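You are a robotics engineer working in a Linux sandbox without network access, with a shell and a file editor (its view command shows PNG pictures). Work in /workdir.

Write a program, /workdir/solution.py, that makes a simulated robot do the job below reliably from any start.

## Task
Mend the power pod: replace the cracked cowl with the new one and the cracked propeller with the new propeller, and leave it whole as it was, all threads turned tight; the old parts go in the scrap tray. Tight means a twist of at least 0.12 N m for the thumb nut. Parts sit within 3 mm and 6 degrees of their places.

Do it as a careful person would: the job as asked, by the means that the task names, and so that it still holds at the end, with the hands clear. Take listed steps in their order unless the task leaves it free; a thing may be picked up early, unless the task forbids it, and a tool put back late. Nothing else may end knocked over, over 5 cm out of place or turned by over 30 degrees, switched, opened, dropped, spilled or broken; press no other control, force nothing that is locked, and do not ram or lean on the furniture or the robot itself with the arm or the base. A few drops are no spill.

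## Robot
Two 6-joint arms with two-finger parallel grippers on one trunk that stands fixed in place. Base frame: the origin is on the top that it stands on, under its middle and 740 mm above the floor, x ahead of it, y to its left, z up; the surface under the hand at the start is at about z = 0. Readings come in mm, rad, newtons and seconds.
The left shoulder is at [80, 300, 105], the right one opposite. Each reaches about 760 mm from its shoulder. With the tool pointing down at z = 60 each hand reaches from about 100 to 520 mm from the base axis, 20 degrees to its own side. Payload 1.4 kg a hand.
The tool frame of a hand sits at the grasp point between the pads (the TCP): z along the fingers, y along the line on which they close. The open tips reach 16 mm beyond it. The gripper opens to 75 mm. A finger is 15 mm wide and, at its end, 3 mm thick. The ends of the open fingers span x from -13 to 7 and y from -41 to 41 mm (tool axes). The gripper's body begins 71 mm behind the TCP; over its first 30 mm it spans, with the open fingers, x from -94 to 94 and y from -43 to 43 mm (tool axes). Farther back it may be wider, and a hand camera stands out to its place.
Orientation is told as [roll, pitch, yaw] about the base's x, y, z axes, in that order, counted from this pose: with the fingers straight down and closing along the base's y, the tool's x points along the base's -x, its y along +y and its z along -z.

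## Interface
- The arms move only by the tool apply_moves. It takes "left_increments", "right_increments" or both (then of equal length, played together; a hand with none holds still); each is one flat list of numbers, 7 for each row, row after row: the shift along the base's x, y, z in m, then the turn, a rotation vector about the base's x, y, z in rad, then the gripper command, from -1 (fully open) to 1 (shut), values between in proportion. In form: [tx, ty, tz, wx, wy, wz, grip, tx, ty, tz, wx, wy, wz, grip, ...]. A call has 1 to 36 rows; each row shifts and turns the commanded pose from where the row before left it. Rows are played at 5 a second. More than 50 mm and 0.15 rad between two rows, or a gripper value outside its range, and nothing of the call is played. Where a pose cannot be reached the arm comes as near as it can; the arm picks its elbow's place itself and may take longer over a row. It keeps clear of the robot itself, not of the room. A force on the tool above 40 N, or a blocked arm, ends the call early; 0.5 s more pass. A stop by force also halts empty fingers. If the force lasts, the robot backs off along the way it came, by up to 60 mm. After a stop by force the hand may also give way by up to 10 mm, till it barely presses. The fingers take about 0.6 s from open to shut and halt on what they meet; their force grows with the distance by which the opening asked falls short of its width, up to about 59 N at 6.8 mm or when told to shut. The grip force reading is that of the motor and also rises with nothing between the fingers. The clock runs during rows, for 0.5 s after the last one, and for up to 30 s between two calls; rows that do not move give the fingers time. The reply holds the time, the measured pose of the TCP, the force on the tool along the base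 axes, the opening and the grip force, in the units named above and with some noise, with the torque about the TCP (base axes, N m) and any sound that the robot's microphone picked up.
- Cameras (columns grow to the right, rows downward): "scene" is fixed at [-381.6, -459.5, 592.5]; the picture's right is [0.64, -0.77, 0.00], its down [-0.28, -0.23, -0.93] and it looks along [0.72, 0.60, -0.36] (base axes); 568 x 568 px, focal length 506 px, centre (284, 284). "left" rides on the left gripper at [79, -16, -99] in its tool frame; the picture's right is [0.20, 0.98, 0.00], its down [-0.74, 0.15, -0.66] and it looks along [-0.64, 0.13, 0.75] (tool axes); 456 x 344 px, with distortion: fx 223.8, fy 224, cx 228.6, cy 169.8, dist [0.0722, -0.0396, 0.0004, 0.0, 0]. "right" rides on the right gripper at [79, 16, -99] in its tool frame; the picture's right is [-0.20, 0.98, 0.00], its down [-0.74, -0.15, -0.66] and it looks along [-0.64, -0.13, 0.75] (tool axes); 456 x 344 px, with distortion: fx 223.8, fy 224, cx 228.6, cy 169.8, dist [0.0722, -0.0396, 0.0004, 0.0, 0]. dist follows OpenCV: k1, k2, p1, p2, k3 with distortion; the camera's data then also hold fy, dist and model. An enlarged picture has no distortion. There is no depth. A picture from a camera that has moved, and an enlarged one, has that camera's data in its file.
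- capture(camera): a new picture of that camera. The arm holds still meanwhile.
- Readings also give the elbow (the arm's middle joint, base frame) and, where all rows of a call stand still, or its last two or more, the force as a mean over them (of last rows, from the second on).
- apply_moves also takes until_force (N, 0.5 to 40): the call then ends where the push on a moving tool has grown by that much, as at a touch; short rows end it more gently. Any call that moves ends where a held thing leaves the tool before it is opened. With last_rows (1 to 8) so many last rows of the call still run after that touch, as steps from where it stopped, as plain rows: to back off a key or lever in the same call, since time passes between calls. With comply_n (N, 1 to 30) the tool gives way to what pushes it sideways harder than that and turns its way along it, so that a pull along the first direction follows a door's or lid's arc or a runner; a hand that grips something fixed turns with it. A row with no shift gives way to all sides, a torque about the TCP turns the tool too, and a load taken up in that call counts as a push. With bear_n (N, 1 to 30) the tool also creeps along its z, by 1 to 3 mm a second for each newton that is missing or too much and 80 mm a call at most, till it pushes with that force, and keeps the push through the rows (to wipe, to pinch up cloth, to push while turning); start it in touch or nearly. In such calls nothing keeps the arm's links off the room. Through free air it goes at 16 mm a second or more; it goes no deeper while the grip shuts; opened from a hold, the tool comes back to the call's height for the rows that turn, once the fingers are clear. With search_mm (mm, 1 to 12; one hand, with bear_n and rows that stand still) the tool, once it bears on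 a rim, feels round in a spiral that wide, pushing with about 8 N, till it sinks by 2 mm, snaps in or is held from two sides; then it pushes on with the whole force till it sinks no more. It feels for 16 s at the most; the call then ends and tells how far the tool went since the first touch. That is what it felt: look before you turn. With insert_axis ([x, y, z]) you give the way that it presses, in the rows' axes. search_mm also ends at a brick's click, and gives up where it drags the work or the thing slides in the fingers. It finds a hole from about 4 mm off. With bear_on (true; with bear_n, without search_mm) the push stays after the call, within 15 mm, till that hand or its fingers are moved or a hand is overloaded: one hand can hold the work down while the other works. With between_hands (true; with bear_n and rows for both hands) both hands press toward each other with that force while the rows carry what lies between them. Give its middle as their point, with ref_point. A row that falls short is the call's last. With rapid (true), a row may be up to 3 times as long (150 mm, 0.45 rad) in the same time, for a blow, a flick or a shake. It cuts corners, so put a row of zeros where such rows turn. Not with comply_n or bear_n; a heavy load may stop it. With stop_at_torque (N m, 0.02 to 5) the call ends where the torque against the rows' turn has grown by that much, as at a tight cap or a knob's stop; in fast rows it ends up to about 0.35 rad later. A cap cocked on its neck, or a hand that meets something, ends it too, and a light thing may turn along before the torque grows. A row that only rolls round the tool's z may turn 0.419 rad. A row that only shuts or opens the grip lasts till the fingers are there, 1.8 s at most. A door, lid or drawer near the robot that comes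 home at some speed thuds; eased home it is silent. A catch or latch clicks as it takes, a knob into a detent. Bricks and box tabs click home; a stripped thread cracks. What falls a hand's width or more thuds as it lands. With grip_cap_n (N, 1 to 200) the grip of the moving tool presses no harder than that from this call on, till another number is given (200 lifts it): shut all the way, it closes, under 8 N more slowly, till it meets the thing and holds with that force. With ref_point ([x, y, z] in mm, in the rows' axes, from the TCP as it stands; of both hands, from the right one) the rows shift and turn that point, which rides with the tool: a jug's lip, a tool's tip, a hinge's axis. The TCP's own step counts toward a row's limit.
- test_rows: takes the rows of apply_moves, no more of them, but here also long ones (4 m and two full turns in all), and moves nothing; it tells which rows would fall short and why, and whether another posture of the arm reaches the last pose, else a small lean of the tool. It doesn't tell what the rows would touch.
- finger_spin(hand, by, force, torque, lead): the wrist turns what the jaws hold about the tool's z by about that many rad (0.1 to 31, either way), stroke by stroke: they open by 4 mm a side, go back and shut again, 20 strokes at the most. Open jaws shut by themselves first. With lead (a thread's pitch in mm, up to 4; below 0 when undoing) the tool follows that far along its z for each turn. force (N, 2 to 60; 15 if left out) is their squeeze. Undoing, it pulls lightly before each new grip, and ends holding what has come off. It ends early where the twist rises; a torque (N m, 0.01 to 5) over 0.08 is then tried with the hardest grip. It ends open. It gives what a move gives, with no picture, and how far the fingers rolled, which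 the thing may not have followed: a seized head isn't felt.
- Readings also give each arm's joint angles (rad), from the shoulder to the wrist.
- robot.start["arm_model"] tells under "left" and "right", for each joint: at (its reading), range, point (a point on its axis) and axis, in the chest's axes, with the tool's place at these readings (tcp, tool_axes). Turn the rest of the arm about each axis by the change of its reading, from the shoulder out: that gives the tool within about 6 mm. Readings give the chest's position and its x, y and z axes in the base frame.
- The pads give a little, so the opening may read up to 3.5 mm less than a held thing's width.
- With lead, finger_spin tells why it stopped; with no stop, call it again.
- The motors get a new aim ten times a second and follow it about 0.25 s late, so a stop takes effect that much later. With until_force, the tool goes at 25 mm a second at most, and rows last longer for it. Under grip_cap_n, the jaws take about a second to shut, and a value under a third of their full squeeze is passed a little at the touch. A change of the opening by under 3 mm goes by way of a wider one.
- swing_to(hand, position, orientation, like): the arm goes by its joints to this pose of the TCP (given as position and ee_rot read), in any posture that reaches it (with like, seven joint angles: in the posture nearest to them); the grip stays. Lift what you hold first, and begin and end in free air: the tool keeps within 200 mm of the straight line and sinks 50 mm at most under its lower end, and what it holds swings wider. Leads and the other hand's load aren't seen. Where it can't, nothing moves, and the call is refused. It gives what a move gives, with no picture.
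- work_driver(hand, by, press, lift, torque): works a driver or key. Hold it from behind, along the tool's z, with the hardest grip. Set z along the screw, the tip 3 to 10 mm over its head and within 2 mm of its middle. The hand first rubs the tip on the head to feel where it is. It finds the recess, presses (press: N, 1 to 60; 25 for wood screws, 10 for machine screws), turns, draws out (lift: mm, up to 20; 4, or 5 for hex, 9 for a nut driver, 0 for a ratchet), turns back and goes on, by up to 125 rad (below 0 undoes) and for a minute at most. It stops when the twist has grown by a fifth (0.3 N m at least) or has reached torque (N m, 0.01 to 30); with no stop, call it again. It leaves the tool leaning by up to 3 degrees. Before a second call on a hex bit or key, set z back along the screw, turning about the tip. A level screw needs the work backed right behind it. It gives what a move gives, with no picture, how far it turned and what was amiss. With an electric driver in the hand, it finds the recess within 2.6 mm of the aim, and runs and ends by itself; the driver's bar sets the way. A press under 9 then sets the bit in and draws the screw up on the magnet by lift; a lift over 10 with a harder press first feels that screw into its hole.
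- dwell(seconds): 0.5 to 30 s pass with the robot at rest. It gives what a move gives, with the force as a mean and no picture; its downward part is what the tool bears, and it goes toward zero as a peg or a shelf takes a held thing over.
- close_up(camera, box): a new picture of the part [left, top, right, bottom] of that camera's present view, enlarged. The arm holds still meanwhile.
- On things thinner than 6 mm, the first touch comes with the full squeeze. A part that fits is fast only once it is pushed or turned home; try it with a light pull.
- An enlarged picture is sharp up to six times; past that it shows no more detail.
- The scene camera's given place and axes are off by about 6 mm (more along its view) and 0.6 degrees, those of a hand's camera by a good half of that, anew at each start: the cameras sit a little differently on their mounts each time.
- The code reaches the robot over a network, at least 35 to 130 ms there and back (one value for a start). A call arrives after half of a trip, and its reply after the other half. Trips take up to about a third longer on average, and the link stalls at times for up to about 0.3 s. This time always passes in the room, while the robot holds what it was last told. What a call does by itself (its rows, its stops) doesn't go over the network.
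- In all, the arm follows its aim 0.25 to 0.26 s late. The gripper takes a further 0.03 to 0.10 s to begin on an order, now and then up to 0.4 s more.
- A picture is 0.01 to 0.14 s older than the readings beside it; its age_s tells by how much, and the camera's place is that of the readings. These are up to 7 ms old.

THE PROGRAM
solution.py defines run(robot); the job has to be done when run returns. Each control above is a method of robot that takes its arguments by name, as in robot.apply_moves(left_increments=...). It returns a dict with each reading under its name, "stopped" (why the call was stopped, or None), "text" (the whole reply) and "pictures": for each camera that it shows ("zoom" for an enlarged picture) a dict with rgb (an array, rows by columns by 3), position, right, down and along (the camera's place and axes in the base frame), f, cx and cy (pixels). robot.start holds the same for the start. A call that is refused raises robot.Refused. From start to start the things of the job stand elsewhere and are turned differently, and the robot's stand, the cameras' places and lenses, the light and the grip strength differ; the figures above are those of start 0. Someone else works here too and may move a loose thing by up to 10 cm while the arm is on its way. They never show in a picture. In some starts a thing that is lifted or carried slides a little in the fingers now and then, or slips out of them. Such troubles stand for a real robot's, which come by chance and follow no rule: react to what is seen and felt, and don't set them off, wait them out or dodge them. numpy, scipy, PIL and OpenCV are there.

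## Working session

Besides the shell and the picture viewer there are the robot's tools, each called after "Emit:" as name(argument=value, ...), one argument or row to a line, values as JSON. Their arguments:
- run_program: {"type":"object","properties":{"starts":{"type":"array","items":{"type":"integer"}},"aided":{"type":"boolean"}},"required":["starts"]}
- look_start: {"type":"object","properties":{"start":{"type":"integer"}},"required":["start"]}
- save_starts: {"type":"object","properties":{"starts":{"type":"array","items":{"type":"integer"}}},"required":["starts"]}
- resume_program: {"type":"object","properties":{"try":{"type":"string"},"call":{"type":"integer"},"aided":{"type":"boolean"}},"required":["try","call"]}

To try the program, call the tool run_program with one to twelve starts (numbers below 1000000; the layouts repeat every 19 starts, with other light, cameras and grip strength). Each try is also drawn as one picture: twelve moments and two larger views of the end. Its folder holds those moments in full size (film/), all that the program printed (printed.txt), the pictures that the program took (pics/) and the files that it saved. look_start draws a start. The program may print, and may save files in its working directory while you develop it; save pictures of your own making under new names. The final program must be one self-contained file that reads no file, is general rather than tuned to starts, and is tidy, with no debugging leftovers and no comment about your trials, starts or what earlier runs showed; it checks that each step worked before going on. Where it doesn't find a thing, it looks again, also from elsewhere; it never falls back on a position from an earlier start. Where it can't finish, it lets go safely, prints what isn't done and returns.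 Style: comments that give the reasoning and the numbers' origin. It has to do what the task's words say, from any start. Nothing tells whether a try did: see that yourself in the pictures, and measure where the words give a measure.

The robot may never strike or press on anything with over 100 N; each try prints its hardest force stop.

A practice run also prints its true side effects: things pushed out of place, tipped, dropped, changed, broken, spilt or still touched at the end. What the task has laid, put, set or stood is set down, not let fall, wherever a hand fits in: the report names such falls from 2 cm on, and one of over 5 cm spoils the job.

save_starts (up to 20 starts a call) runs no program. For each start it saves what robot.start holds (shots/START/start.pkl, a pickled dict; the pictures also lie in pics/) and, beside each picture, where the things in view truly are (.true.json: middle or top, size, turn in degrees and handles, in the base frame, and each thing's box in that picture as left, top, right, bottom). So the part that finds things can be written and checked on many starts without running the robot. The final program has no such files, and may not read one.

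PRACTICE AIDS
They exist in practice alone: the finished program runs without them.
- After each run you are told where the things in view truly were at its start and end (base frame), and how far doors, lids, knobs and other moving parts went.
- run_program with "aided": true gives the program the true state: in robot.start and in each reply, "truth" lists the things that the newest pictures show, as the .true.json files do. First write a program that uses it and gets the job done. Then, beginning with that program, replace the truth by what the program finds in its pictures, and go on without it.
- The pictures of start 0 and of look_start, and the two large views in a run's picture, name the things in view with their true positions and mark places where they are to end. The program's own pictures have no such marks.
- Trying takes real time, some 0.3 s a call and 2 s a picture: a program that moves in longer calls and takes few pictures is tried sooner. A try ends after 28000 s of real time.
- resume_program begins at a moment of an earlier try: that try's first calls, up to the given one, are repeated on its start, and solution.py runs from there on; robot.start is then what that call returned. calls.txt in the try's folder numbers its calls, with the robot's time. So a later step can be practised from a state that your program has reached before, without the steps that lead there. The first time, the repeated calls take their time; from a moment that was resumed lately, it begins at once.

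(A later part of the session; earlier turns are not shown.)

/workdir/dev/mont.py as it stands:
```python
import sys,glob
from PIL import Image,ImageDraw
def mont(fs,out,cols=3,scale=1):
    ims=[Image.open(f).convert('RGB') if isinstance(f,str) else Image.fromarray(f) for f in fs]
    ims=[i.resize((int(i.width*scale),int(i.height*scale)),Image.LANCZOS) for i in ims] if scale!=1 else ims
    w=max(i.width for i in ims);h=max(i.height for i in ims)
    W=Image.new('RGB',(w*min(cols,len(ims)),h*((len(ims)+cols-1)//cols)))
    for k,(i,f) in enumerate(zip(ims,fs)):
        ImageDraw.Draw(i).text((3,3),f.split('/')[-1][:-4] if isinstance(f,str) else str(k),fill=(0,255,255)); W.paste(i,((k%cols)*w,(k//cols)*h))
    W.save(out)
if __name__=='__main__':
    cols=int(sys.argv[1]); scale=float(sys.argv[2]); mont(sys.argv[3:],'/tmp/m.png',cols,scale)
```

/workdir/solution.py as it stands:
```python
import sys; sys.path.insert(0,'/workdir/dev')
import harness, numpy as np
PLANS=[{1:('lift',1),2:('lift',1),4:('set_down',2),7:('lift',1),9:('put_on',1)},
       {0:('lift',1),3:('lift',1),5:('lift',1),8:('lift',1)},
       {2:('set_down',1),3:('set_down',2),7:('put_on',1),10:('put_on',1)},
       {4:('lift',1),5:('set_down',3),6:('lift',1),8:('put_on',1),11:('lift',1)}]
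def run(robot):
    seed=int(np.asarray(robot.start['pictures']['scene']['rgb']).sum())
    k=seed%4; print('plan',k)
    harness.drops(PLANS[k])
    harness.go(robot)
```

```bash
cd /workdir/dev; cat src/10_geometry.py src/25_parts.py src/30_vision.py
```

```text
from collections import namedtuple
from contextlib import suppress
from itertools import product

import cv2
import numpy as np
from scipy.ndimage import gaussian_filter1d
from scipy.optimize import least_squares

X, Y, Z = np.eye(3)
DEG = np.pi / 180


class Trouble(Exception):
    """A step did not work; the text says which."""


# ---------------------------------------------------------------- geometry
# Lengths are in mm, angles in rad, and a pose is a 4 x 4 matrix.

def rotation(vector):
    return cv2.Rodrigues(np.asarray(vector, float))[0]


def rotvec(matrix):
    """The rotation vector of a matrix, exact for tiny turns too."""
    skew = np.array([matrix[2, 1] - matrix[1, 2], matrix[0, 2] - matrix[2, 0], matrix[1, 0] - matrix[0, 1]]) / 2
    sine, cosine = np.linalg.norm(skew), (np.trace(matrix[:3, :3]) - 1) / 2
    if cosine < -0.9:
        return cv2.Rodrigues(np.ascontiguousarray(matrix[:3, :3]))[0].ravel()
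    return skew * (np.arctan2(sine, cosine) / sine if sine > 1e-12 else 1)


def frame(place=(0, 0, 0), axes=np.eye(3)):
    pose = np.eye(4)
    pose[:3, :3], pose[:3, 3] = axes, place
    return pose


def frame_of(place, columns):
    """A pose from axes that were rounded for printing."""
    u, _, v = np.linalg.svd(np.array(columns, float).T)
    return frame(place, u @ v)


def upright(place, yaw=0.0):
    return frame(place, rotation(yaw * Z))


def about(point, vector, shift=(0, 0, 0)):
    """The motion that turns by a rotation vector round a point, then shifts."""
    axes = rotation(vector)
    return frame(point - axes @ point + shift, axes)


def inverse(pose):
    return frame(-pose[:3, 3] @ pose[:3, :3], pose[:3, :3].T)


def carry(pose, points):
    return np.asarray(points, float) @ pose[:3, :3].T + pose[:3, 3]


def difference(to, since):
    """Shift and rotation vector, along the outer axes, from one pose to another."""
    return np.r_[to[:3, 3] - since[:3, 3], rotvec(to[:3, :3] @ since[:3, :3].T)]


def stepped(pose, step):
    return frame(pose[:3, 3] + step[:3], rotation(step[3:]) @ pose[:3, :3])


def norm(vectors):
    return np.linalg.norm(vectors, axis=-1)


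def unit(vectors):
    return vectors / (norm(vectors)[..., None] + 1e-12)


def heading(angle):
    return np.stack([np.cos(angle), np.sin(angle), np.zeros_like(angle)], -1)


def bearing(vector):
    return np.arctan2(vector[1], vector[0])


def wrap(angle, period=2 * np.pi):
    return (angle + period / 2) % period - period / 2


def yaw_of(pose):
    """The bearing of a body's x, or the bearing that a hand faces."""
    return bearing(np.cross(pose[:3, 1], Z))


def lifted(pose, height):
    return frame(height * Z) @ pose


def tilt_of(pose):
    return np.arccos(np.clip(pose[2, 2], -1, 1))


def tool_axes(yaw, lean):
    """Fingers down, leaning toward the bearing yaw about the line on which they close."""
    return rotation(yaw * Z) @ rotation(-lean * Y) @ np.diag([-1.0, 1.0, -1.0])


# The parts, as measured in close-ups; heights are over the table.
STAND, TRAY, REST, CONE = Stand(), Tray(), Rest(), Cone()
COWL_PROFILE = [(0, 28.4), (26, 28.4), (35, 27.5), (41, 26.5), (46, 25.1), (51, 23.5)]
OLD_COWL, NEW_COWL = Turned(COWL_PROFILE, REDDER, bore=24.7), Turned(COWL_PROFILE, YELLOWER, bore=24.7)
OLD_PROPELLER, NEW_PROPELLER = Propeller(ANY), Propeller(ORANGER)
BACKPLATE = Turned([(0, 23), (8, 23)], DARKER, bore=6.5)
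WASHER = Turned([(0, 11.5), (6, 11.45)], ANY, bore=6.6)
NUT = Turned([(0, 10.55), (10.4, 10.55), (11.1, 10.03)], YELLOWER, bore=6.3)
SHAFT_TIP = 128.2
MOTOR = [(Turned([(0, 14.6), (22, 14.6)], BLUER), frame(56 * Z))]
SHAFT = [(Turned([(0, 8), (12, 8)], ANY), frame(78 * Z)),
         (Turned([(0, 2.95), (36.2, 2.95), (37.2, 2)], ANY), frame(91 * Z))]


# ------------------------------------------------------------------ vision

Fit = namedtuple("Fit", "pose share count information")


class View:
    """A picture and the pose of its camera (x right, y down, z along the sight)."""

    def __init__(self, picture, pose=None):
        self.rgb = picture["rgb"].astype(np.float32)
        self.size = np.array(self.rgb.shape[1::-1])
        self.focal = np.array([picture["f"], picture.get("fy", picture["f"])])
        self.middle = np.array([picture["cx"], picture["cy"]])
        self.distortion = np.array(picture.get("dist", np.zeros(5)), float)
        self.told = frame_of(picture["position"], [picture["right"], picture["down"], picture["along"]])
        self.pose = self.told if pose is None else pose
        self.blockers = []
        self.leniency = 0.0         # how much an edge counts that goes against its cue

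    @property
    def eye(self):
        return self.pose[:3, 3]

    def pixels(self, points):
        local = carry(inverse(self.pose), points)
        flat = local[..., :2] / np.maximum(local[..., 2:], 1.0)
        # The lens polynomial turns back far outside the picture, so it is held there.
        square = np.minimum((flat ** 2).sum(-1, keepdims=True), 1.8)
        return self.middle + self.focal * flat * (1 + self.distortion[0] * square + self.distortion[1] * square ** 2)

    def rays(self, pixels):
        bent = flat = (np.asarray(pixels, float) - self.middle) / self.focal
        for _ in range(5):
            square = (flat ** 2).sum(-1, keepdims=True)
            flat = bent / (1 + self.distortion[0] * square + self.distortion[1] * square ** 2)
        return unit(np.concatenate([flat, np.ones_like(flat[..., :1])], -1) @ self.pose[:3, :3].T)

    def at_height(self, pixels, height):
        rays = self.rays(pixels)
        return self.eye + rays * (height - self.eye[2]) / np.minimum(rays[..., 2:], -0.02)

    def within(self, pixels, border=3):
        return ((pixels > border) & (pixels < self.size - border)).all(-1)

    def colours(self, pixels):
        # Pixel centres lie at half numbers.
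        return cv2.remap(self.rgb, (pixels - 0.5).astype(np.float32), None, cv2.INTER_LINEAR,
                         borderMode=cv2.BORDER_REPLICATE)

    def scale(self, point):
        """Pixels a millimetre at that point."""
        return self.focal[0] / max((point - self.eye) @ self.pose[:3, 2], 20.0)

    def visible(self, points, others=()):
        seen = self.within(self.pixels(points))
        for body, pose in [*self.blockers, *others]:
            if seen.any():
                seen[seen] = ~hides(body, pose, points[seen], self.eye, 0.8)
        return seen

    def outline(self, body, pose, others=()):
        """The body's edge points that show, placed in the room."""
        rows = placed_edges(pose, body.edges(carry(inverse(pose), self.eye)))
        rows = rows[self.visible(rows[:, :3], others)]
        return rows[~hides(body, pose, rows[:, :3], self.eye, -0.3)] if len(rows) else rows

    def normals(self, rows):
        pixels = self.pixels(rows[:, :3])
        along, out = (self.pixels(rows[:, :3] + 0.1 * rows[:, k:k + 3]) - pixels for k in (3, 6))
        normals = unit(along[:, ::-1] * (1, -1))
        return pixels, normals * np.where((normals * out).sum(1) < 0, -1, 1)[:, None]

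    def find_edges(self, pixels, normals, cues, width):
        """For each point the offset of the likeliest edge along its normal, and a weight from 0 to 1."""
        steps = np.arange(-np.ceil(width) - 4, np.ceil(width) + 4.1, 0.5)
        across = pixels[:, None] + steps[:, None] * normals[:, None]
        along = (normals[:, ::-1] * (1, -1))[:, None]
        colours = sum(self.colours(across + k * along) for k in (-1, 0, 1)) / 3
        change = -2 * gaussian_filter1d(colours, 1.6, axis=1, order=1)
        strength = norm(change)
        score = self.edge_score(change / (gaussian_filter1d(colours, 2, axis=1) + 25), cues[:, None])
        peak = np.zeros(strength.shape, bool)
        peak[:, 1:-1] = (strength[:, 1:-1] >= strength[:, :-2]) & (strength[:, 1:-1] > strength[:, 2:])
        # Changes under 2 % a pixel are grain; from 10 % on, all edges count alike.
        weight = np.where(peak & (score > 0.02) & (abs(steps) <= width), np.tanh(score / 0.1), 0)
        best = (weight * np.exp(-0.5 * (steps / width) ** 2)).argmax(1).clip(1, len(steps) - 2)
        index = np.arange(len(pixels))
        before, top, after = (strength[index, best + k] for k in (-1, 0, 1))
        fraction = np.clip(0.25 * (before - after) / np.minimum(before - 2 * top + after, -1e-6), -0.5, 0.5)
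        return steps[best] + fraction, weight[index, best]

    def edge_score(self, change, cues):
        strength = norm(change)
        return np.where(cues.any(-1), np.maximum((change * cues).sum(-1), self.leniency * strength), 0.7 * strength)


def rough_places(view, body, pose, others, reach, count):
    """Slide the outline over the picture, up to reach mm each way; the best few poses and the step in pixels."""
    rows = view.outline(body, pose, others)
    if len(rows) < 10:
        return [], 0
    centre = centre_of(body, pose)
    scale, distance = view.scale(centre), norm(centre - view.eye)
    step = max(1.5, min(reach * scale / 9, 6.0))
    picture = np.log(cv2.GaussianBlur(view.rgb, (0, 0), 0.7 * step) + 25)
    slopes = [cv2.Sobel(picture, -1, 1 - k, k) * step / 8 for k in (0, 1)]
    rows = rows[::1 + len(rows) // 130]
    pixels, normals = view.normals(rows)
    middle = view.pixels(centre)
    span = np.arange(-int(reach * scale / step), int(reach * scale / step) + 1) * step
    shifts = np.stack(np.meshgrid(span, span), -1).reshape(-1, 2)
    size = max(norm(pixels - middle).max(), 10.0)
    half = min(int(min(reach, 15.0) / distance * size / (1.5 * step) + 0.5), 3)
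    found = []
    for growth in 1 + np.arange(-half, half + 1) * 1.5 * step / size:
        spots = middle + (pixels - middle) * growth + shifts[:, None]
        u, v = np.moveaxis(spots.astype(int).clip(0, view.size - 1), -1, 0)
        change = -(slopes[0][v, u] * normals[:, :1] + slopes[1][v, u] * normals[:, 1:])
        scores = (np.tanh(view.edge_score(change, rows[:, 9:]) / 0.15) * view.within(spots)).sum(1)
        found += [(scores[k], shifts[k], growth) for k in np.argsort(-scores)[:12 * count]]
    chosen = []
    for _, shift, growth in sorted(found, key=lambda entry: -entry[0]):
        if len(chosen) < count and all(norm(shift - other) > 2.5 * step for other, _ in chosen):
            chosen.append((shift, growth))
    return [frame(view.eye + view.rays(middle + shift) * distance / growth - centre) @ pose
            for shift, growth in chosen], step


def refine(view, body, pose, guess, prior, others, widths):
    """Gauss-Newton on the distances to the picture's edges, in ever narrower bands, with outliers played down."""
    for width in widths:
        rows = view.outline(body, pose, others)
        if len(rows) < 10:
            return Fit(pose, 0.0, 0, np.zeros((6, 6)))
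        pixels, normals = view.normals(rows)
        offsets, weights = view.find_edges(pixels, normals, rows[:, 9:], width)
        pull = np.stack([((view.pixels(rows[:, :3] + 0.1 * axis) - pixels) * normals).sum(1) / 0.1
                         for axis in (X, Y, Z)], 1)
        jacobian = np.hstack([pull, np.cross(rows[:, :3] - pose[:3, 3], pull)])
        strayed, step = difference(pose, guess), np.zeros(6)
        for round_ in range(5):
            misses = offsets - jacobian @ step
            trust = weights / (1 + (misses / (width / (1.5 if round_ == 0 else 3.5))) ** 2) ** 2
            # Neighbouring points err alike, so each counts as good to one pixel only.
            information = jacobian.T @ (trust[:, None] * jacobian)
            step = np.linalg.solve(information + prior, jacobian.T @ (trust * offsets) - prior @ strayed)
        pose = stepped(pose, step)
    near = max(1.0, 0.2 * view.scale(pose[:3, 3]))
    hits = np.minimum(2.5 * weights, 1) * (abs(offsets - jacobian @ step) < near)
    return Fit(pose, hits.mean(), hits.sum(), information)


def track(view, body, guess, slack, lean, turn=None, others=(), tries=3):
    """Fit a body's pose to a picture, from a guess good to slack mm, lean rad of tilt and turn rad about its z.

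    The fit's share is the part of the visible outline that lies on an edge of the picture."""
    axis = guess[:3, 2]
    prior = np.zeros((6, 6))
    prior[:3, :3] = np.eye(3) * (2 / slack) ** 2
    prior[3:, 3:] = (np.eye(3) - np.outer(axis, axis)) / lean ** 2 + np.outer(axis, axis) / (turn or 1e-4) ** 2
    starts, step = rough_places(view, body, guess, others, slack, tries)
    widths = (2.5 * step + 1, 1.6 * step + 1, 3.5, 2.5, 2)
    return best([Fit(guess, 0.0, 0, np.zeros((6, 6))), *(refine(view, body, pose, guess, prior, others, widths) for pose in starts)])


def best(fits):
    return max(fits, key=lambda fit: fit.share * fit.count)


class Camera:
    """Each camera has a colour cast of its own, so it learns the table's colour and tells things by the difference."""
    TABLE = np.array(list(product(range(100, 401, 15), range(-630, 631, 15), [0.0])))

    def __init__(self, robot, name):
        self.robot, self.name = robot, name
        self.lens = View(robot.start["pictures"][name])
        self.table_tints = np.zeros((0, 3))

    def shoot(self, points):
        """A picture, enlarged to these points of the room if any are given and lie in view."""
        reply = None
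        if points is not None:
            pixels, size = self.lens.pixels(points), self.lens.size
            low, high = np.maximum(pixels.min(0) - 4, 0), np.minimum(pixels.max(0) + 4, size)
            half = np.maximum((high - low) / 2, size / 12)          # past six times no more detail shows
            middle = np.clip((low + high) / 2, half, size - half)
            if (high - low).min() > 4:
                reply = self.robot.close_up(camera=self.name, box=np.r_[middle - half, middle + half].tolist())
        reply = reply or self.robot.capture(camera=self.name)
        return View(next(iter(reply["pictures"].values())))

    def tints(self, view):
        """log(R/G), log(G/B) and log(G) of each pixel, less those of the table."""
        tints = np.log(cv2.GaussianBlur(view.rgb, (0, 0), 0.8) + 6) @ np.array([[1, 0, 0], [-1, 1, 1], [0, -1, 0]])
        if view.focal[0] < 1.05 * self.lens.focal[0] or not len(self.table_tints):      # close-ups show too little table
            u, v = view.pixels(self.TABLE[view.visible(self.TABLE)]).astype(int).T
            self.table_tints = np.vstack([self.table_tints, tints[v, u]])
        return tints - (np.median(self.table_tints, 0) if len(self.table_tints) else np.median(tints, (0, 1)))

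    def shares(self, view, points, colours, others=()):
        """What share of the points shows in each of the colours; none if most points are hidden."""
        seen = view.visible(points, others)
        u, v = view.pixels(points[seen]).astype(int).T
        tints = self.tints(view)[v, u]
        return [coloured(tints, colour).mean() if seen.mean() > 0.15 else 0.0 for colour in colours]


class SceneCamera(Camera):
    def __init__(self, robot):
        super().__init__(robot, "scene")

    def look(self, points=None):
        view = self.shoot(points)
        view.pose = frame(self.lens.eye - view.eye) @ view.told
        return view


def coloured(tints, bounds):
    low, high = np.transpose(bounds)
    return ((tints > low) & (tints < high)).all(-1)


def patches(view, tints, bounds):
    """The pixels of each connected patch whose tint lies within the bounds, largest first; the hand is left out."""
    mask = coloured(tints, bounds)
    coarse = np.stack(np.meshgrid(*(np.arange(2, side, 4) for side in view.size)), -1)
    behind = view.eye + 400 * view.rays(coarse.reshape(-1, 2))
    for body, pose in view.blockers:
        hand = hides(body, pose, behind, view.eye, 2.0).reshape(coarse.shape[:2]).astype(np.uint8)
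        mask &= cv2.resize(hand, mask.shape[::-1], interpolation=cv2.INTER_NEAREST) == 0
    _, labels, stats, _ = cv2.connectedComponentsWithStats(mask.astype(np.uint8))
    order = [k for k in np.argsort(-stats[:, cv2.CC_STAT_AREA]) if k and stats[k, cv2.CC_STAT_AREA] >= 12]
    return [np.argwhere(labels == k)[:, ::-1] + 0.5 for k in order[:30]]
```

```bash
cd /workdir/dev; cat src/40_arm.py; cat harness.py; cat build.py; cat cover.py
```

```text
# --------------------------------------------------------------------- arm

Sighting = namedtuple("Sighting", "joints stand root")


class Arm(Camera):
    """One arm, moved in true poses.

    The motors' readings miss the true pose by several degrees, but smoothly: by an offset
    at each joint and a shift of the whole arm. These errors are fitted to the sightings
    of the stand, and all moves go through the fitted model."""

    # Spreads of the errors: joint offsets, shift of the tool, tilt of the foot, sag of shoulder
    # and elbow, turn and remaining shift of the camera on its mount.
    SPREADS = np.r_[np.array([1.0, 1.5, 1.5, 4.0, 3.0, 3.0]) * DEG, [10.0] * 3, [0.2 * DEG] * 2, [0.5 * DEG] * 2,
                    [0.4 * DEG] * 3, [0.3] * 3]
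    OPEN = 75.0
    CRUISE = 195.0              # of the tool on long ways: what it holds then passes 25 mm over the shaft
    LEANS = np.arange(0, 50, 2.5) * DEG
    STOP_MARGIN = 0.03          # rad kept from each joint's end: the aim leads the reading by up to 0.02

    def __init__(self, robot, side):
        super().__init__(robot, side)
        model = robot.start["arm_model"][side]
        chest = np.array(robot.start["chest position"])
        self.used = [k for k, axis in enumerate(model["axis"]) if np.any(axis)]
        self.at = np.array(model["at"])[self.used]
        self.limits = np.array(model["range"])[self.used]
        self.points = np.array(model["point"])[self.used] + chest
        self.axes = unit(np.array(model["axis"])[self.used])
        self.first_tool = frame_of(model["tcp"] + chest, model["tool_axes"])
        self.foot = self.points[0] * (1, 1, 0)
        self.told_mount = inverse(self.first_tool) @ self.lens.told
        self.mount = self.told_mount
        self.sightings = []
        self.pivot = self.at
        self.set_errors(np.zeros(len(self.SPREADS)))
        self.opening = self.OPEN
        self.held = self.grasp = None           # the thing in the fingers, and its pose in the tool frame
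        self.heard = []
        self.read(robot.start)
        self.aim = self.joints

    def read(self, reply):
        self.heard += [reply["heard"]] if "heard" in reply else []
        self.joints = np.array(reply[self.name + "_joint angles"])[self.used]
        self.gap = reply[self.name + "_finger_gap"]
        self.force = np.array(reply[self.name + "_force"])
        self.torque = np.array(reply[self.name + "_torque"])

    # The model

    def chain(self, joints):
        """The tool's pose at these angles, and its Jacobian."""
        pose, axes, points = np.eye(4), np.empty((6, 3)), np.empty((6, 3))
        for k in range(6):
            axes[k], points[k] = pose[:3, :3] @ self.axes[k], carry(pose, self.points[k])
            pose = pose @ about(self.points[k], self.axes[k] * (joints[k] - self.at[k]))
        pose = pose @ self.first_tool
        return pose, np.vstack([np.cross(axes, pose[:3, 3] - points).T, axes.T])

    def set_errors(self, errors):
        self.errors = errors
        self.local = self.room = np.eye(4)
        told = self.chain(self.pivot)[0][:3, 3]
        off = self.true_pose(self.pivot)[:3, 3]
        self.room = about(off, np.r_[errors[9:11], 0], told - off + errors[6:9])
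        self.camera = about(Z * Fingers.TIP, errors[13:16], errors[16:19]) @ self.mount

    def true_joints(self, joints):
        # The sag follows how far the upper arm and the forearm reach out.
        upper, fore = np.sin(joints[1]), np.sin(joints[1] + joints[2])
        return joints + self.errors[:6] + np.r_[0, self.errors[11] * (upper + fore - 1.3), self.errors[12] * (fore - 1), 0, 0, 0]

    def true_pose(self, joints):
        return self.local @ self.room @ self.chain(self.true_joints(joints))[0]

    @property
    def pose(self):
        return self.true_pose(self.joints)

    def solve(self, goal, joints=None, told=False, margin=STOP_MARGIN):
        """The angles that bring the tool to a true pose, or None if it is out of reach."""
        if joints is None:
            joints = self.seed(goal)
        goal = goal if told else inverse(self.local @ self.room) @ goal
        for _ in range(25):
            pose, jacobian = self.chain(joints if told else self.true_joints(joints))
            miss = difference(goal, pose)
            if norm(miss[:3]) < 0.01 and norm(miss[3:]) < 5e-5:
                return joints if told or min((joints - self.limits[:, 0]).min(), (self.limits[:, 1] - joints).min()) > margin else None
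            step = np.linalg.lstsq(jacobian, miss, rcond=1e-9)[0]
            joints = joints + step * min(1.0, 0.5 / abs(step).max())
        return None

    def seed(self, goal):
        """An elbow-up posture that faces the goal."""
        swing = self.azimuth(goal[:3, 3])
        roll = wrap(yaw_of(goal) - swing)
        return np.array([swing * self.axes[0, 2], 0.4, 1.4, 1.3, np.pi / 2, roll * np.sign(self.axes[5, 2])])

    def azimuth(self, point):
        return bearing(point - self.foot)

    def reaches(self, goals, spare=0.025):
        return all(self.solve(goal, margin=self.STOP_MARGIN + spare) is not None for goal in goals)

    def leaning(self, pose, lean):
        return about(pose[:3, 3], -lean * heading(self.azimuth(pose[:3, 3]) + np.pi / 2)) @ pose

    def at_height(self, pose, height):
        """The same pose at another height. The wrist cannot point straight down high up, so it leans out as it must."""
        pose = lifted(pose, height - pose[2, 3])
        for lean in self.LEANS:
            if self.reaches([self.leaning(pose, lean)]):
                return self.leaning(pose, lean)
        raise Trouble(f"the {self.name} hand does not reach {np.round(pose[:3, 3])}")

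    def facing(self, target, height=CRUISE, lean=0.0, turn=0.0, angle=22 * DEG):
        """A pose from which the camera sees the target that angle off the fingers' way; they hide all past 32 degrees."""
        for more in self.LEANS:
            pose = self.leaning(frame(target, tool_axes(self.azimuth(target) + turn, 0)), lean + more)
            sight, eye = pose[:3, :3] @ (-np.sin(angle), 0, np.cos(angle)), pose[:3, :3] @ self.camera[:3, 3]
            place = target - eye + sight * (height + eye[2] - target[2]) / min(sight[2], -0.3)
            ahead = heading(self.azimuth(target))
            pose[:3, 3] = (place + ahead * max(160 - (place - self.foot) @ ahead, 0)) * (1, 1, 0) + height * Z
            if self.reaches([pose]):
                return pose
        raise Trouble(f"the {self.name} hand finds no place to look at {np.round(target)}")

    def clear_of_itself(self, goal, opening):
        """Near its own foot or the trunk the hand may meet the robot; the robot tells, for poses all round the goal."""
        if min(norm(goal[:2, 3] - self.foot[:2]), norm(goal[:2, 3])) > 260:
            return True
        postures = [self.solve(frame(7 * way - 8 * Z) @ goal) for way in (X, Y, -X, -Y)]
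        if any(joints is None for joints in postures):
            return False
        rows = map(self.row, [self.aim, *postures], postures, [opening] * len(postures))
        reply = self.robot.test_rows(**{self.name + "_increments": sum(rows, [])})
        return not any("would fall short" in key for key in reply)

    def calibrate(self, stand, free_stand=False):
        """Fit the errors to all sightings, and the stand's place with them if it is not known yet."""
        def stand_at(values):
            return about(stand[:3, 3], values[-1] * Z, np.r_[values[-3:-1], 0]) @ stand if free_stand else stand

        def misses(scaled):
            values = scaled * spreads
            self.set_errors(values[:len(self.SPREADS)])
            return np.concatenate([seen.root @ difference(seen.stand, inverse(self.true_pose(seen.joints) @ self.camera)
                                                          @ stand_at(values)) for seen in self.sightings] + [scaled])

        spreads = np.r_[self.SPREADS, [100.0, 100.0, 1.0] if free_stand else []]
        scaled = least_squares(misses, np.zeros(len(spreads)), max_nfev=8).x
        if len(self.sightings) > 3:         # enough of them to outvote a bad one
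            scaled = least_squares(misses, scaled, loss="soft_l1", f_scale=2.0, max_nfev=10).x
        misses(scaled)
        return stand_at(scaled * spreads)

    def note_sighting(self, view, fit):
        """Keep a fit of the stand, in the camera's axes, weighted by how well it and the model can be trusted."""
        to_camera = np.kron(np.eye(2), view.pose[:3, :3].T)
        spread = to_camera @ np.linalg.inv(fit.information + 1e-4 * np.eye(6)) @ to_camera.T
        spread += np.diag([0.3] * 3 + [0.1 * DEG] * 3) ** 2
        self.sightings.append(Sighting(self.joints, inverse(view.pose) @ fit.pose,
                                       np.linalg.cholesky(np.linalg.inv(spread)).T))

    # The camera

    def look(self, points=None):
        self.lens.pose = self.pose @ self.camera
        view = self.shoot(points)
        # The picture tells the camera's place more finely than the rounded joint readings do.
        fine = self.solve(view.told @ inverse(self.told_mount), self.joints, told=True)
        self.joints = self.joints if fine is None else fine
        view.pose = self.pose @ self.camera
        view.blockers = [(Fingers(self.gap), self.pose)] + ([(self.held.body, self.pose @ self.grasp)] if self.held else [])
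        return view

    def find_mount(self):
        """The open fingers' outlines tell where the camera sits on the hand."""
        fingers = Fingers(self.OPEN)
        view = self.look(carry(self.pose, [(0, -52, 26), (0, 52, 26), (6, -58, -25), (6, 58, -25), (-25, 0, -10)]))
        view.blockers = []
        fit = track(view, fingers, self.pose, 11, 1e-4)
        if fit.share > 0.7:
            self.mount = inverse(fit.pose) @ self.pose @ self.mount
            self.set_errors(self.errors)
        return fit.share > 0.7

    # Moves

    def row(self, since, to, opening):
        step = difference(self.chain(to)[0], self.chain(since)[0])
        return np.r_[step[:3] / 1000, step[3:], 1 - 2 * opening / self.OPEN].tolist()

    def play(self, postures, openings=None, **options):
        """Send the arm through these postures, a row each; tells why it stopped early, if it did."""
        openings = [self.opening] * len(postures) if openings is None else openings
        rows = list(map(self.row, [self.aim, *postures], postures, openings))
        for first in range(0, len(rows), 36):
            try:
                reply = self.robot.apply_moves(**{self.name + "_increments": sum(rows[first:first + 36], [])}, **options)
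            except self.robot.Refused as refusal:
                self.aim = self.joints
                raise Trouble(f"a move of the {self.name} hand was refused ({refusal})")
            self.read(reply)
            self.opening = openings[:first + 36][-1]
            stop = reply["stopped"] or next((key for key in reply if "out of reach" in key), None)
            if stop:
                self.aim = self.joints
                return stop
        self.aim = postures[-1]
        return None

    def follow(self, postures, openings=None, **options):
        stop = self.play(postures, openings, **options)
        if stop:
            raise Trouble(f"the {self.name} hand was stopped ({stop})")

    def path(self, goals, pace, joints=None, turn=0.12):
        """Postures along straight lines through the goals, pace mm and turn rad apart at most."""
        postures, joints = [], self.aim if joints is None else joints
        for goal in goals:
            start = self.true_pose(joints)
            way = difference(goal, start)
            count = max(1, int(np.ceil(max(norm(way[:3]) / pace, norm(way[3:]) / turn))))
            for k in range(1, count + 1):
                joints = self.solve(stepped(start, way * k / count), joints, margin=0.0)
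                if joints is None:
                    raise Trouble(f"the {self.name} hand does not reach {np.round(goal[:3, 3])}")
                postures.append(joints)
        return postures

    def push(self, *goals, pace=4.0):
        """Move the aim only: where something holds the hand back, the soft joints press on it, about 1 N a mm."""
        postures = self.path(goals, pace)
        self.follow(postures + postures[-1:])

    def move(self, *goals, pace=15.0):
        """Move through free air. The step is reckoned from the reading, so the lag of the joints drops out."""
        self.aim = self.joints
        self.push(*goals, pace=pace)

    def settle(self, goal):
        """Go to a pose and make up for where the joints stuck; far out that is by up to 6 mm."""
        self.move(goal, pace=4)
        for _ in range(3):
            miss = (goal - self.pose)[:3, 3]
            if abs(miss[2]) < 1.3 and norm(miss) < 3:
                break
            self.move(goal, pace=2)

    def travel(self, goal, opening=None):
        """Up to the cruising height, along the joints so as to curve round the arm's foot, and down to the goal."""
        self.aim, start = self.joints, self.pose
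        up = self.path([self.at_height(start, max(self.CRUISE, start[2, 3]))], 25)
        over = self.solve(self.at_height(goal, max(self.CRUISE, goal[2, 3])))
        poses = [self.chain(joints)[0] for joints in np.linspace(up[-1], over, 9)]
        steps = np.array(list(map(difference, poses[1:], poses)))
        count = int(np.ceil(8 * max(norm(steps[:, :3]).max() / 32, norm(steps[:, 3:]).max() / 0.13, 0.1)))
        down = self.path([goal], 25, over)
        rest = [*np.linspace(up[-1], over, count + 1)[1:], *down, down[-1]]
        self.follow(up + rest, [self.opening] * len(up) + [self.opening if opening is None else opening] * len(rest))

    def touch_down(self, goal):
        """Go down through a pose till something holds the hand back by 2.5 mm; tells how far over the pose that is."""
        for depth in (4, 8, 12, 16):
            self.push(lifted(goal, -depth))
            over = self.pose[2, 3] - goal[2, 3]
            if over + depth > 2.5:
                return over
        raise Trouble(f"the {self.name} hand met nothing to rest on")

    def grip(self, opening):
        self.follow([self.aim], [opening])
# development harness: logs every fit, pickles the job at each step
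import sys,pickle,os,time,traceback; sys.path.insert(0,'/workdir/dev')
import numpy as np, cv2, core
from core import *
from dbg import overlay,ps
from PIL import Image
np.set_printoptions(precision=1,suppress=True,linewidth=200)
LOG=None; SHOTS=[]; T0=time.time()
def log(*a):
    global LOG
    if LOG is None: LOG=open('log.txt','w')
    print(f'[{R.n} {R.t:.0f}s]',*a,file=LOG,flush=True)
class Rb:
    def __init__(s,robot,n=0): s._r=robot; s.n=n; s.start=robot.start; s.Refused=robot.Refused; s.t=0; s.truth=robot.start.get('truth')
    def __getattr__(s,k):
        if k.startswith('__'): raise AttributeError(k)
        f=getattr(s._r,k)
        def g(**kw):
            s.n+=1; r=f(**kw); s.t=r.get('time_s',s.t)
            if r.get('truth'):
                s.truth=r['truth']; print(s.n,s.t,[(t['name'],t['centre'],t['yaw'],t['tilt']) for t in s.truth if 'centre' in t and 'tilt' in t and any(w in t['name'] for w in ('cowl','prop','nut','wash','spinner','tray'))],file=open('truth.txt','a'))
            if k=='apply_moves':
                h='right' if 'right_increments' in kw else 'left'; rows=len(kw[h+'_increments'])//7
                extra={a:v for a,v in r.items() if a not in('text','pictures','truth','time_s','stopped','arm_model') and not a.startswith(('left_','right_','chest','stopped')) and 'joints allow' not in a}
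                fr=[x.name for x in traceback.extract_stack()[:-1] if x.filename.endswith('core.py') and x.name not in('play','follow','work','transfer','<genexpr>')]
                arm=JOB.arms[h=='right']; q=np.array(r[h+'_joint angles'])[arm.used]
                log('    mv','/'.join(fr[-3:]),rows,ps(arm.true_pose(q)),'F',np.array(r[h+'_force']),'Tz',r[h+'_torque'][2],'gap',r[h+'_finger_gap'],r[h+'_gripper_force'],r['stopped'] or '',extra or '')
            return r
        return g
    def __getstate__(s): return {'n':s.n}
def true(name):
    for t in R.truth or []:
        if name.split()[-1] in t['name'] and (len(name.split())==1 or name.split()[0] in t['name']) and 'centre' in t and 'rest' not in t['name']: return f"TRUE {t['centre'][:2]} z{t.get('foot_top_z')} yaw {t.get('yaw')} tilt {t.get('tilt')}"
    return ''
FITS=[]
_track=core.track
def track_(view,body,guess,*a,**k):
    f=_track(view,body,guess,*a,**k); FITS.append((view,body,guess,f,a,k)); return f
core.track=track_
def flush(tag):
    groups={}
    for x in FITS: groups.setdefault(id(x[0]),[]).append(x)
    FITS.clear()
    for g in groups.values():
        v,b,guess,f,a,k=max(g,key=lambda x:x[3].share*x[3].count)
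        n=len(SHOTS); SHOTS.append(tag); os.makedirs('fits',exist_ok=True)
        im=overlay(v,[(b,f.pose)],1); cv2.putText(im,f'{n} {tag} {f.share:.2f}',(3,14),0,0.5,(255,0,255),1); Image.fromarray(im).save(f'fits/{n:03d}.jpg',quality=88)
        v2=pickle.loads(pickle.dumps(v)); v2.rgb=v2.rgb.astype(np.uint8); pickle.dump((tag,v2,b,guess,f,a,k),open(f'fits/{n:03d}.pkl','wb'))
        log(f'  fit {n}',tag,f'{f.share:.2f}/{f.count:.0f}',ps(f.pose),'d',difference(f.pose,guess)[:3])
def hook(cls,name,after=None,before=None):
    old=getattr(cls,name)
    def new(self,*a,**k):
        if before: before(self,*a,**k)
        r=None
        try: r=old(self,*a,**k); return r
        finally:
            if after: after(self,r,*a,**k)
    setattr(cls,name,new)
hook(Bench,'examine',lambda s,r,cam,th,*a:(flush(f'ex {cam.name} {th}'),log('   ->',None if r is None else ps(r),true(th.name))))
hook(Bench,'sight_pod',lambda s,r:flush('pod'))
hook(Arm,'find_mount',lambda s,r:flush('mount'))
hook(Arm,'note_sighting',lambda s,r,*a:flush('cal'))
hook(Bench,'calibrate',lambda s,r:(flush('calfail'),log('CAL',s.arm.name,np.degrees(s.arm.errors[:6]),s.arm.errors[6:9],ps(s.stand))))
hook(Job,'check_hold',lambda s,r:(flush('hold'),s.arm.held and log('   grasp',ps(s.arm.grasp),'room',ps(s.arm.pose@s.arm.grasp),true(s.arm.held.name))))
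hook(Job,'plan',lambda s,r,th,d:log('PLAN',th,d,None if r is None else ps(th.pose@inverse(r))))
hook(Job,'stroke',lambda s,r,*a:r and log('STROKE',np.degrees(r[1:])))
hook(Bench,'is_free',lambda s,r,th,p,d:log('  free',r,p[:2,3],d))
hook(Camera,'shares',lambda s,r,*a:log('   shares',np.round(np.array(r)*100)))
hook(Bench,'likely_places',lambda s,r,cam,th:log('  likely',cam.name,th,[p[:2,3].round() for p in r or []]))
hook(Job,'recover',before=lambda s:log('RECOVER'))
def tr_init(s,*a): Exception.__init__(s,*a); log('TROUBLE',*a)
Trouble.__init__=tr_init
def save(s,th,d):
    k=12-len(s.steps); pickle.dump(s,open(f'state{k}.pkl','wb')); log('STEP',k,th,d,f'real {time.time()-T0:.0f}')
    if k>=STOP: raise SystemExit
hook(Job,'transfer',before=save)
STOP=99
def go(robot,state=None,stop=99,main=None):
    global R,JOB,STOP
    STOP=stop; R=Rb(robot)
    try:
        if state:
            JOB=pickle.load(open('/workdir/runs/'+state+'.pkl','rb')); R.n=JOB.scene.robot.n
            for c in [JOB.scene,*JOB.arms]: c.robot=R
            JOB.take_stock=lambda:None; Job.__getstate__=lambda s:{k:v for k,v in s.__dict__.items() if k!='take_stock'}
        else: JOB=Job(R)
        if main: main(JOB)
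        else:
            try: JOB.work()
            except Trouble as t: print('Stopped:',t); log('STOPPED',t)
            JOB.leave()
    except SystemExit: pass
    log('END',f'real {time.time()-T0:.0f}')

def drops(plan):
    """dev only: plan = {step: (name of the calling method, nth call)}; opens the fingers for a moment after that call"""
    seen={}
    old=Arm.play
    def play(self,postures,openings=None,**o):
        r=old(self,postures,openings,**o)
        k=12-len(JOB.steps); names=[x.name for x in traceback.extract_stack()]
        if self.held and k in plan and plan[k][0] in names:
            seen[k]=seen.get(k,0)+1
            if seen[k]==plan[k][1]:
                log('INJECTED DROP',self.held)
                old(self,[self.aim],[self.gap+8]); old(self,[self.aim],[0])
                return 'the held thing left the tool'
        return r
    Arm.play=play
import sys,glob,os
d=os.path.dirname(os.path.abspath(__file__))
src=''.join(open(f).read() for f in sorted(glob.glob(d+'/src/*.py')))
open(d+'/core.py','w').write(src)
if len(sys.argv)>1 and sys.argv[1]=='final': open(d+'/../solution.py','w').write(src)
import sys,pickle; sys.path.insert(0,'/workdir/dev')
import harness,core
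from core import *
from mont import mont
job=pickle.load(open('/workdir/runs/036_start310/state7.pkl','rb')); arm=job.arms[0]; arm.held=None
xs,ys=range(620,-60,-6),range(760,-100,-6)
G=np.array(list(product(xs,ys,[5.0])))
def seen(pose):
    v=arm.lens; v.pose=pose@arm.camera; v.blockers=[(Fingers(75),pose)]
    return v.visible(G,job.bodies(but=job.backplate))&v.within(v.pixels(G),18)&((carry(inverse(v.pose),G))[:,2]>30)&(norm(G-v.eye)<520)
def px(p): return int((760-p[1])/2),int((620-p[0])/2)
ims=[]
for L in [(190,134),(265,300),(150,500),(330,180),(430,500),(300,600)]:
    L=np.r_[L,0.]; ch=[]; txt=[]
    for k,turn in enumerate((0,75,-75)):
        p=arm.facing(L,turn=turn*DEG); ch.append(seen(p).reshape(len(xs),len(ys))); txt.append(f'{p[:2,3].round()} {np.degrees(np.arccos(-p[2,2])):.0f}')
    im=cv2.resize((np.dstack(ch)*200).astype(np.uint8),None,fx=3,fy=3,interpolation=0)
    cv2.circle(im,px(L),52,(255,128,0),2); cv2.circle(im,px(arm.foot),25,(255,255,255),2); cv2.circle(im,px((0,0)),25,(255,255,255),2); ims.append(im); print(L,txt)
mont(ims,'/tmp/m.png',3)
```

```bash
cd /workdir/dev; cat src/20_bodies.py; cp final_035.py /workdir/solution.py
```

```text
# ------------------------------------------------------------------ bodies
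# A body tells which of its edges to look for and which points lie inside it (to
# reckon what it hides). An edge point is a row of 12: place, tangent, outward
# direction and cue. The cue is the direction in log(R, G, B) in which the colour
# changes from outside to inside; logarithms make it blind to exposure and colour
# cast. A cue of zeros takes any edge.

ANY = np.zeros(3)
BRIGHTER = np.ones(3) / np.sqrt(3)
DARKER = -BRIGHTER
BLUER = np.array([-0.5, 0.0, 0.85])
REDDER = np.array([0.6, -0.7, -0.3])
YELLOWER = np.array([0.35, 0.35, -0.85])
ORANGER = np.array([0.7, -0.1, -0.7])
GREENER = np.array([-0.85, 0.45, 0.25])
WHITER = np.array([0.0, 0.3, 0.95])


def edge_rows(places, tangents, outward, cue):
    return np.hstack(np.broadcast_arrays(np.atleast_2d(places), tangents, outward, cue))


def line(start, end, outward, cue, count):
    start, end = np.array(start, float), np.array(end, float)
    return edge_rows(np.linspace(start, end, count), unit(end - start), np.array(outward, float), cue)


def ring(centre, radius, cue, count, inward=False):
    out = heading(np.arange(count) * 2 * np.pi / count)
    return edge_rows(np.array(centre) + radius * out, np.cross(Z, out), -out if inward else out, cue)


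def box_distance(points, half, top):
    return np.maximum((abs(points[..., :2]) - half).max(-1), points[..., 2] - top)


class Turned:
    """A body of revolution round its z, with its foot at z = 0."""

    period = 0.0                # the turn after which it looks the same again; 0 for any turn

    def __init__(self, profile, cue, bore=0.0):
        self.cue, self.bore = cue, bore
        self.levels, self.radii = np.array(profile, float).T
        self.height, self.width = self.levels[-1], 2 * self.radii.max()
        self.low, self.high = np.array([-self.width / 2, -self.width / 2, 0]), np.array([self.width / 2, self.width / 2, self.height])

    def radius_at(self, level):
        return np.interp(level, self.levels, self.radii)

    def inside(self, points, margin):
        z = points[..., 2]
        return (z > -margin) & (z < self.height + margin) & (norm(points[..., :2]) < self.radius_at(z) + margin)

    def distance(self, points):
        return np.maximum(norm(points[..., :2]) - self.width / 2, points[..., 2] - self.height)

    def edges(self, eye):
        return np.vstack([self.flanks(eye), self.end(eye, 0.0, -1), self.end(eye, self.height, 1)])

    def end(self, eye, level, side):
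        """The rim of the foot (side -1) or of the top (side 1), and the bore in it."""
        rim = ring(Z * level, self.radius_at(level), self.cue, 48)
        sight = unit(eye - rim[:, :3])
        face_seen = side * sight[:, 2] > 0
        wall_seen = (sight * self.wall_normals(rim[:, 6:9], level)).sum(1) > 0
        # Between two faces of the same part only the shading tells an edge.
        rim[face_seen & wall_seen, 9:] = ANY
        rim[~face_seen & wall_seen, 6:9] = side * Z
        rim = rim[face_seen | wall_seen]
        return np.vstack([rim, ring(Z * level, self.bore / 2, ANY, 24)]) if self.bore and face_seen.all() else rim

    def slope_at(self, level):
        low, high = np.maximum(level - 0.3, 0), np.minimum(level + 0.3, self.height)
        return (self.radius_at(high) - self.radius_at(low)) / (high - low)

    def wall_normals(self, outward, level):
        return unit(outward - np.multiply.outer(self.slope_at(level), Z))

    def flanks(self, eye):
        """The two lines along which the sight grazes the wall."""
        levels = np.linspace(0, self.height, int(np.clip(self.height / 2, 5, 26)) + 2)[1:-1]
        radii, slopes = self.radius_at(levels), self.slope_at(levels)
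        cosine = (radii + slopes * (eye[2] - levels)) / max(norm(eye[:2]), 1e-6)
        rows = []
        for side in (-1, 1):
            out = heading(bearing(eye) + side * np.arccos(np.clip(cosine, -1, 1)))
            places = radii[:, None] * out + levels[:, None] * Z
            normals = self.wall_normals(out, levels)
            rows.append(edge_rows(places, np.cross(normals, unit(eye - places)), normals, self.cue)[abs(cosine) < 0.97])
        return np.vstack(rows)


class Cone(Turned):
    """Half an ellipsoid, with a notch for each blade in its foot, along its y."""
    period = np.pi
    NOTCH, NOTCH_TOP = 30 * DEG, 10.0

    def __init__(self):
        super().__init__([(50 * np.sin(a), 23.1 * np.cos(a)) for a in np.linspace(0, 1.52, 20)], WHITER)

    def edges(self, eye):
        rows = np.vstack([self.flanks(eye), self.end(eye, 0.0, -1)])
        cut = (rows[:, 2] < self.NOTCH_TOP) & (abs(unit(rows[:, :2])[:, 1]) > np.cos(self.NOTCH))
        return np.vstack([rows[~cut], self.notches(eye)])

    def notches(self, eye):
        rows = []
        for middle in (np.pi / 2, -np.pi / 2):
            out = heading(middle + np.linspace(-0.85, 0.85, 12) * self.NOTCH)
            rows.append(edge_rows(out * self.radius_at(self.NOTCH_TOP) + Z * self.NOTCH_TOP, np.cross(Z, out), -Z, BRIGHTER))
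            for side in (-1, 1):
                out = heading(middle + side * self.NOTCH)
                rows.append(line(out * self.radius_at(1) + Z, out * self.radius_at(9) + 9 * Z, side * np.cross(out, Z), BRIGHTER, 9))
        rows = np.vstack(rows)
        return rows[(unit(rows[:, :2]) * unit(eye - rows[:, :3])[:, :2]).sum(1) > 0.08]


class Propeller(Turned):
    """A hub with two twisted blades along its y."""
    period = np.pi
    STATIONS = np.array([8.0, 22.0, 34.0, 46.0, 58.0, 70.0, 82.0, 92.0, 98.0])
    HALF_WIDTHS = np.array([3.8, 5.15, 6.85, 9.0, 9.3, 8.65, 6.75, 4.55, 1.5])
    RISES = np.array([2.3, 3.0, 3.3, 3.35, 2.95, 2.05, 1.25, 0.7, 0.1])     # of one edge; the other drops as much

    def __init__(self, cue):
        super().__init__([(0, 9), (9, 9)], cue, bore=6.5)
        self.low, self.high = np.array([-9.3, -98.0, 0.0]), np.array([9.3, 98.0, 9.0])

    def blade(self, along, across):
        """The point of a blade at that y; across runs from -1 at one edge to 1 at the other."""
        width, rise = (np.interp(abs(along), self.STATIONS, values) for values in (self.HALF_WIDTHS, self.RISES))
        return np.stack([across * width, along, self.height / 2 - np.sign(along) * across * rise], -1)

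    def inside(self, points, margin):
        width = np.interp(abs(points[..., 1]), self.STATIONS, self.HALF_WIDTHS)
        level = self.blade(points[..., 1], points[..., 0] / width)[..., 2]
        return super().inside(points, margin) | ((abs(points[..., 0]) < width + margin) & (abs(points[..., 2] - level) < 0.7)
                                                 & (abs(points[..., 1]) < self.high[1]))

    def distance(self, points):
        return box_distance(points, self.high[:2], self.height)

    def edges(self, eye):
        along = np.r_[-96:-11:3.0, 12:97:3.0]
        return np.vstack([super().edges(eye)] + [
            edge_rows(self.blade(along, side), unit(self.blade(along + 0.5, side) - self.blade(along - 0.5, side)),
                      unit(self.blade(along, side) - self.blade(along, 0)), self.cue) for side in (-1, 1)])


def box_outline(eye, half, foot, top, cue, count, corner=4.0):
    """The outline of an upright box: the foot of each side that faces the eye, the top of the others."""
    rows = []
    for out in (X, -X, Y, -Y):
        along = np.cross(Z, out)
        depth, span = abs(out[:2]) @ half, (abs(along[:2]) @ half - corner) * along
        faces = eye @ out > depth
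        middle = out * depth + Z * (foot if faces else top)
        rows.append(line(middle - span, middle + span, -Z if faces else out, cue, count))
    return np.vstack(rows)


class Tray:
    """The scrap tray, with its long side along its y."""
    period, height, FLOOR = np.pi, 30.0, 4.0
    low, high = np.array([-75.0, -125.0, 0.0]), np.array([75.0, 125.0, 30.0])

    def inside(self, points, margin):
        return np.zeros(points.shape[:-1], bool)

    def distance(self, points):
        """From its wall, which is 3 mm thick."""
        return np.maximum(abs((abs(points[..., :2]) - self.high[:2] + 1.5).max(-1)) - 1.5, points[..., 2] - self.height)

    def edges(self, eye):
        return box_outline(eye, self.high[:2], 0.0, self.height, GREENER, 30, corner=18.0)


class Rest:
    """The strip of wood, with a pin, that the new propeller lies on. It is hard to tell from the table."""
    PIN_FOOT = 15.0
    low, high = np.array([-16.0, -60.0, 0.0]), np.array([16.0, 60.0, 23.0])

    def inside(self, points, margin):
        return np.zeros(points.shape[:-1], bool)

    def distance(self, points):
        return box_distance(points, self.high[:2], self.high[2])


class Stand:
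    """The pod's stand: a dark board with four screws, and on two cheeks a pale plate."""
    period = np.pi
    BOARD, BOARD_TOP = np.array([54.8, 74.8]), 12.0
    PLATE, PLATE_FOOT, PLATE_TOP = np.array([38.0, 40.0]), 32.0, 36.0
    SCREWS, SCREW_RADIUS = np.array([43.0, 63.0, 13.0]), 4.0
    low, high = np.r_[-BOARD, 0], np.r_[BOARD, PLATE_TOP]

    def inside(self, points, margin):
        z = points[..., 2]
        return (z > 14) & (z < self.PLATE_TOP + margin) & (abs(points[..., :2]) < self.PLATE + margin).all(-1)

    def distance(self, points):
        return np.minimum(box_distance(points, self.BOARD, self.BOARD_TOP), box_distance(points, self.PLATE, self.PLATE_TOP))

    def edges(self, eye):
        return np.vstack([*(ring(self.SCREWS * (a, b, 1), self.SCREW_RADIUS, BLUER, 12) for a in (-1, 1) for b in (-1, 1)),
                          box_outline(eye, self.PLATE, self.PLATE_FOOT, self.PLATE_TOP, BRIGHTER, 22),
                          box_outline(eye, self.BOARD, 0.0, self.BOARD_TOP, DARKER, 10)])


class Fingers:
    """Both fingers in the tool frame, as their outlines show in the hand's own camera."""
    NEAR, TIP = 5.85, 15.3                                  # the side toward the camera; the flat end
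    LEVELS = np.array([-70.0, -40.0, -12.2, TIP])
    THICKNESS = np.array([32.0, 18.5, 7.15, 2.3])
    FAR = np.array([-71.6, -48.8, -27.7, -6.8])             # the sloping side

    def __init__(self, gap):
        self.gap = gap
        self.low = np.array([self.FAR[0], -gap / 2 - self.THICKNESS[0], self.LEVELS[0]])
        self.high = np.array([self.NEAR, gap / 2 + self.THICKNESS[0], self.TIP])

    def inside(self, points, margin):
        x, z = points[..., 0], points[..., 2]
        depth = abs(points[..., 1]) - self.gap / 2
        return ((z < self.TIP + margin) & (x < self.NEAR + margin) & (x > np.interp(z, self.LEVELS, self.FAR) - margin)
                & (depth > -margin) & (depth < np.interp(z, self.LEVELS, self.THICKNESS) + margin))

    def edges(self, eye):
        rows = []
        for side in (-1, 1):
            def near(z):
                return self.NEAR, side * (self.gap / 2 + np.interp(z, self.LEVELS, self.THICKNESS)), z

            def far(z):
                return np.interp(z, self.LEVELS, self.FAR), side * self.gap / 2, z

            pad = side * self.gap / 2
            rows += [line(near(12), near(-9), side * Y, DARKER, 14), line(near(-15), near(-35), side * Y, DARKER, 8),
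                     line(far(13), far(-12), -X, DARKER, 14),
                     line((-4.5, pad, self.TIP), (3.5, pad, self.TIP), Z, DARKER, 6)]
        return np.vstack(rows)

    def hull(self):
        """Points on the underside of the whole hand: fingers, the plate they slide on, and the camera."""
        fingers = [(x, side * (self.gap / 2 + np.interp(z, self.LEVELS, self.THICKNESS) * depth), z)
                   for z in np.linspace(self.LEVELS[0], self.TIP, 10) for side in (-1, 1) for depth in (0, 1)
                   for x in np.linspace(np.interp(z, self.LEVELS, self.FAR), self.NEAR, 5)]
        plate = product(np.linspace(-94, 50, 16), np.linspace(-1, 1, 15) * (self.gap / 2 + 35), [-68])
        camera = product(np.linspace(60, 100, 5), np.linspace(-36, 36, 8), [-79])
        return np.array([*fingers, *plate, *camera])


class Group:
    """Bodies that keep their places to each other, taken as one."""
    period = np.pi

    def __init__(self, members):
        self.members = members
        corners = np.vstack([corners_of(body, pose) for body, pose in members])
        self.low, self.high = corners.min(0), corners.max(0)

    def edges(self, eye):
        return np.vstack([placed_edges(pose, body.edges(carry(inverse(pose), eye))) for body, pose in self.members])


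def placed_edges(pose, rows):
    axes = pose[:3, :3].T
    return np.hstack([carry(pose, rows[:, :3]), rows[:, 3:6] @ axes, rows[:, 6:9] @ axes, rows[:, 9:]])


def centre_of(body, pose):
    return carry(pose, (body.low + body.high) / 2)


def corners_of(body, pose, margin=0.0):
    return carry(pose, list(product(*zip(body.low - margin, body.high + margin))))


def footprint(body, pose, margin):
    """Points all over the ground that the upright body covers, and that much round it."""
    grid = np.array(list(product(*(np.linspace(-1, 1, 21) * (half + margin) for half in body.high[:2]), [0.0])))
    return carry(pose, grid[norm(grid) <= body.high[0] + margin] if body.high[0] == body.high[1] else grid)


def distance_to(body, pose, points):
    """How far the nearest of the points is beside the upright body or above it."""
    return body.distance(carry(inverse(pose), points)).min()


def hides(body, pose, points, eye, margin):
    """Which of the points the body hides from the eye: their sight lines are sampled inside its box."""
    if isinstance(body, Group):
        return np.any([hides(member, pose @ place, points, eye, margin) for member, place in body.members], 0)
    local, eye = carry(inverse(pose), points), carry(inverse(pose), eye)
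    sight = unit(eye - local)
    crossings = (np.array([body.low - 1, body.high + 1])[:, None] - local) / (sight + 1e-9)
    first = np.maximum(crossings.min(0).max(1), 0.8 + 2 * max(margin, 0))
    last = np.minimum(crossings.max(0).min(1), norm(eye - local) - 20)
    hidden = last > first
    along = np.linspace(first[hidden], last[hidden], 40).T
    hidden[hidden] = body.inside(local[hidden, None] + along[..., None] * sight[hidden, None], margin).any(1)
    return hidden
```

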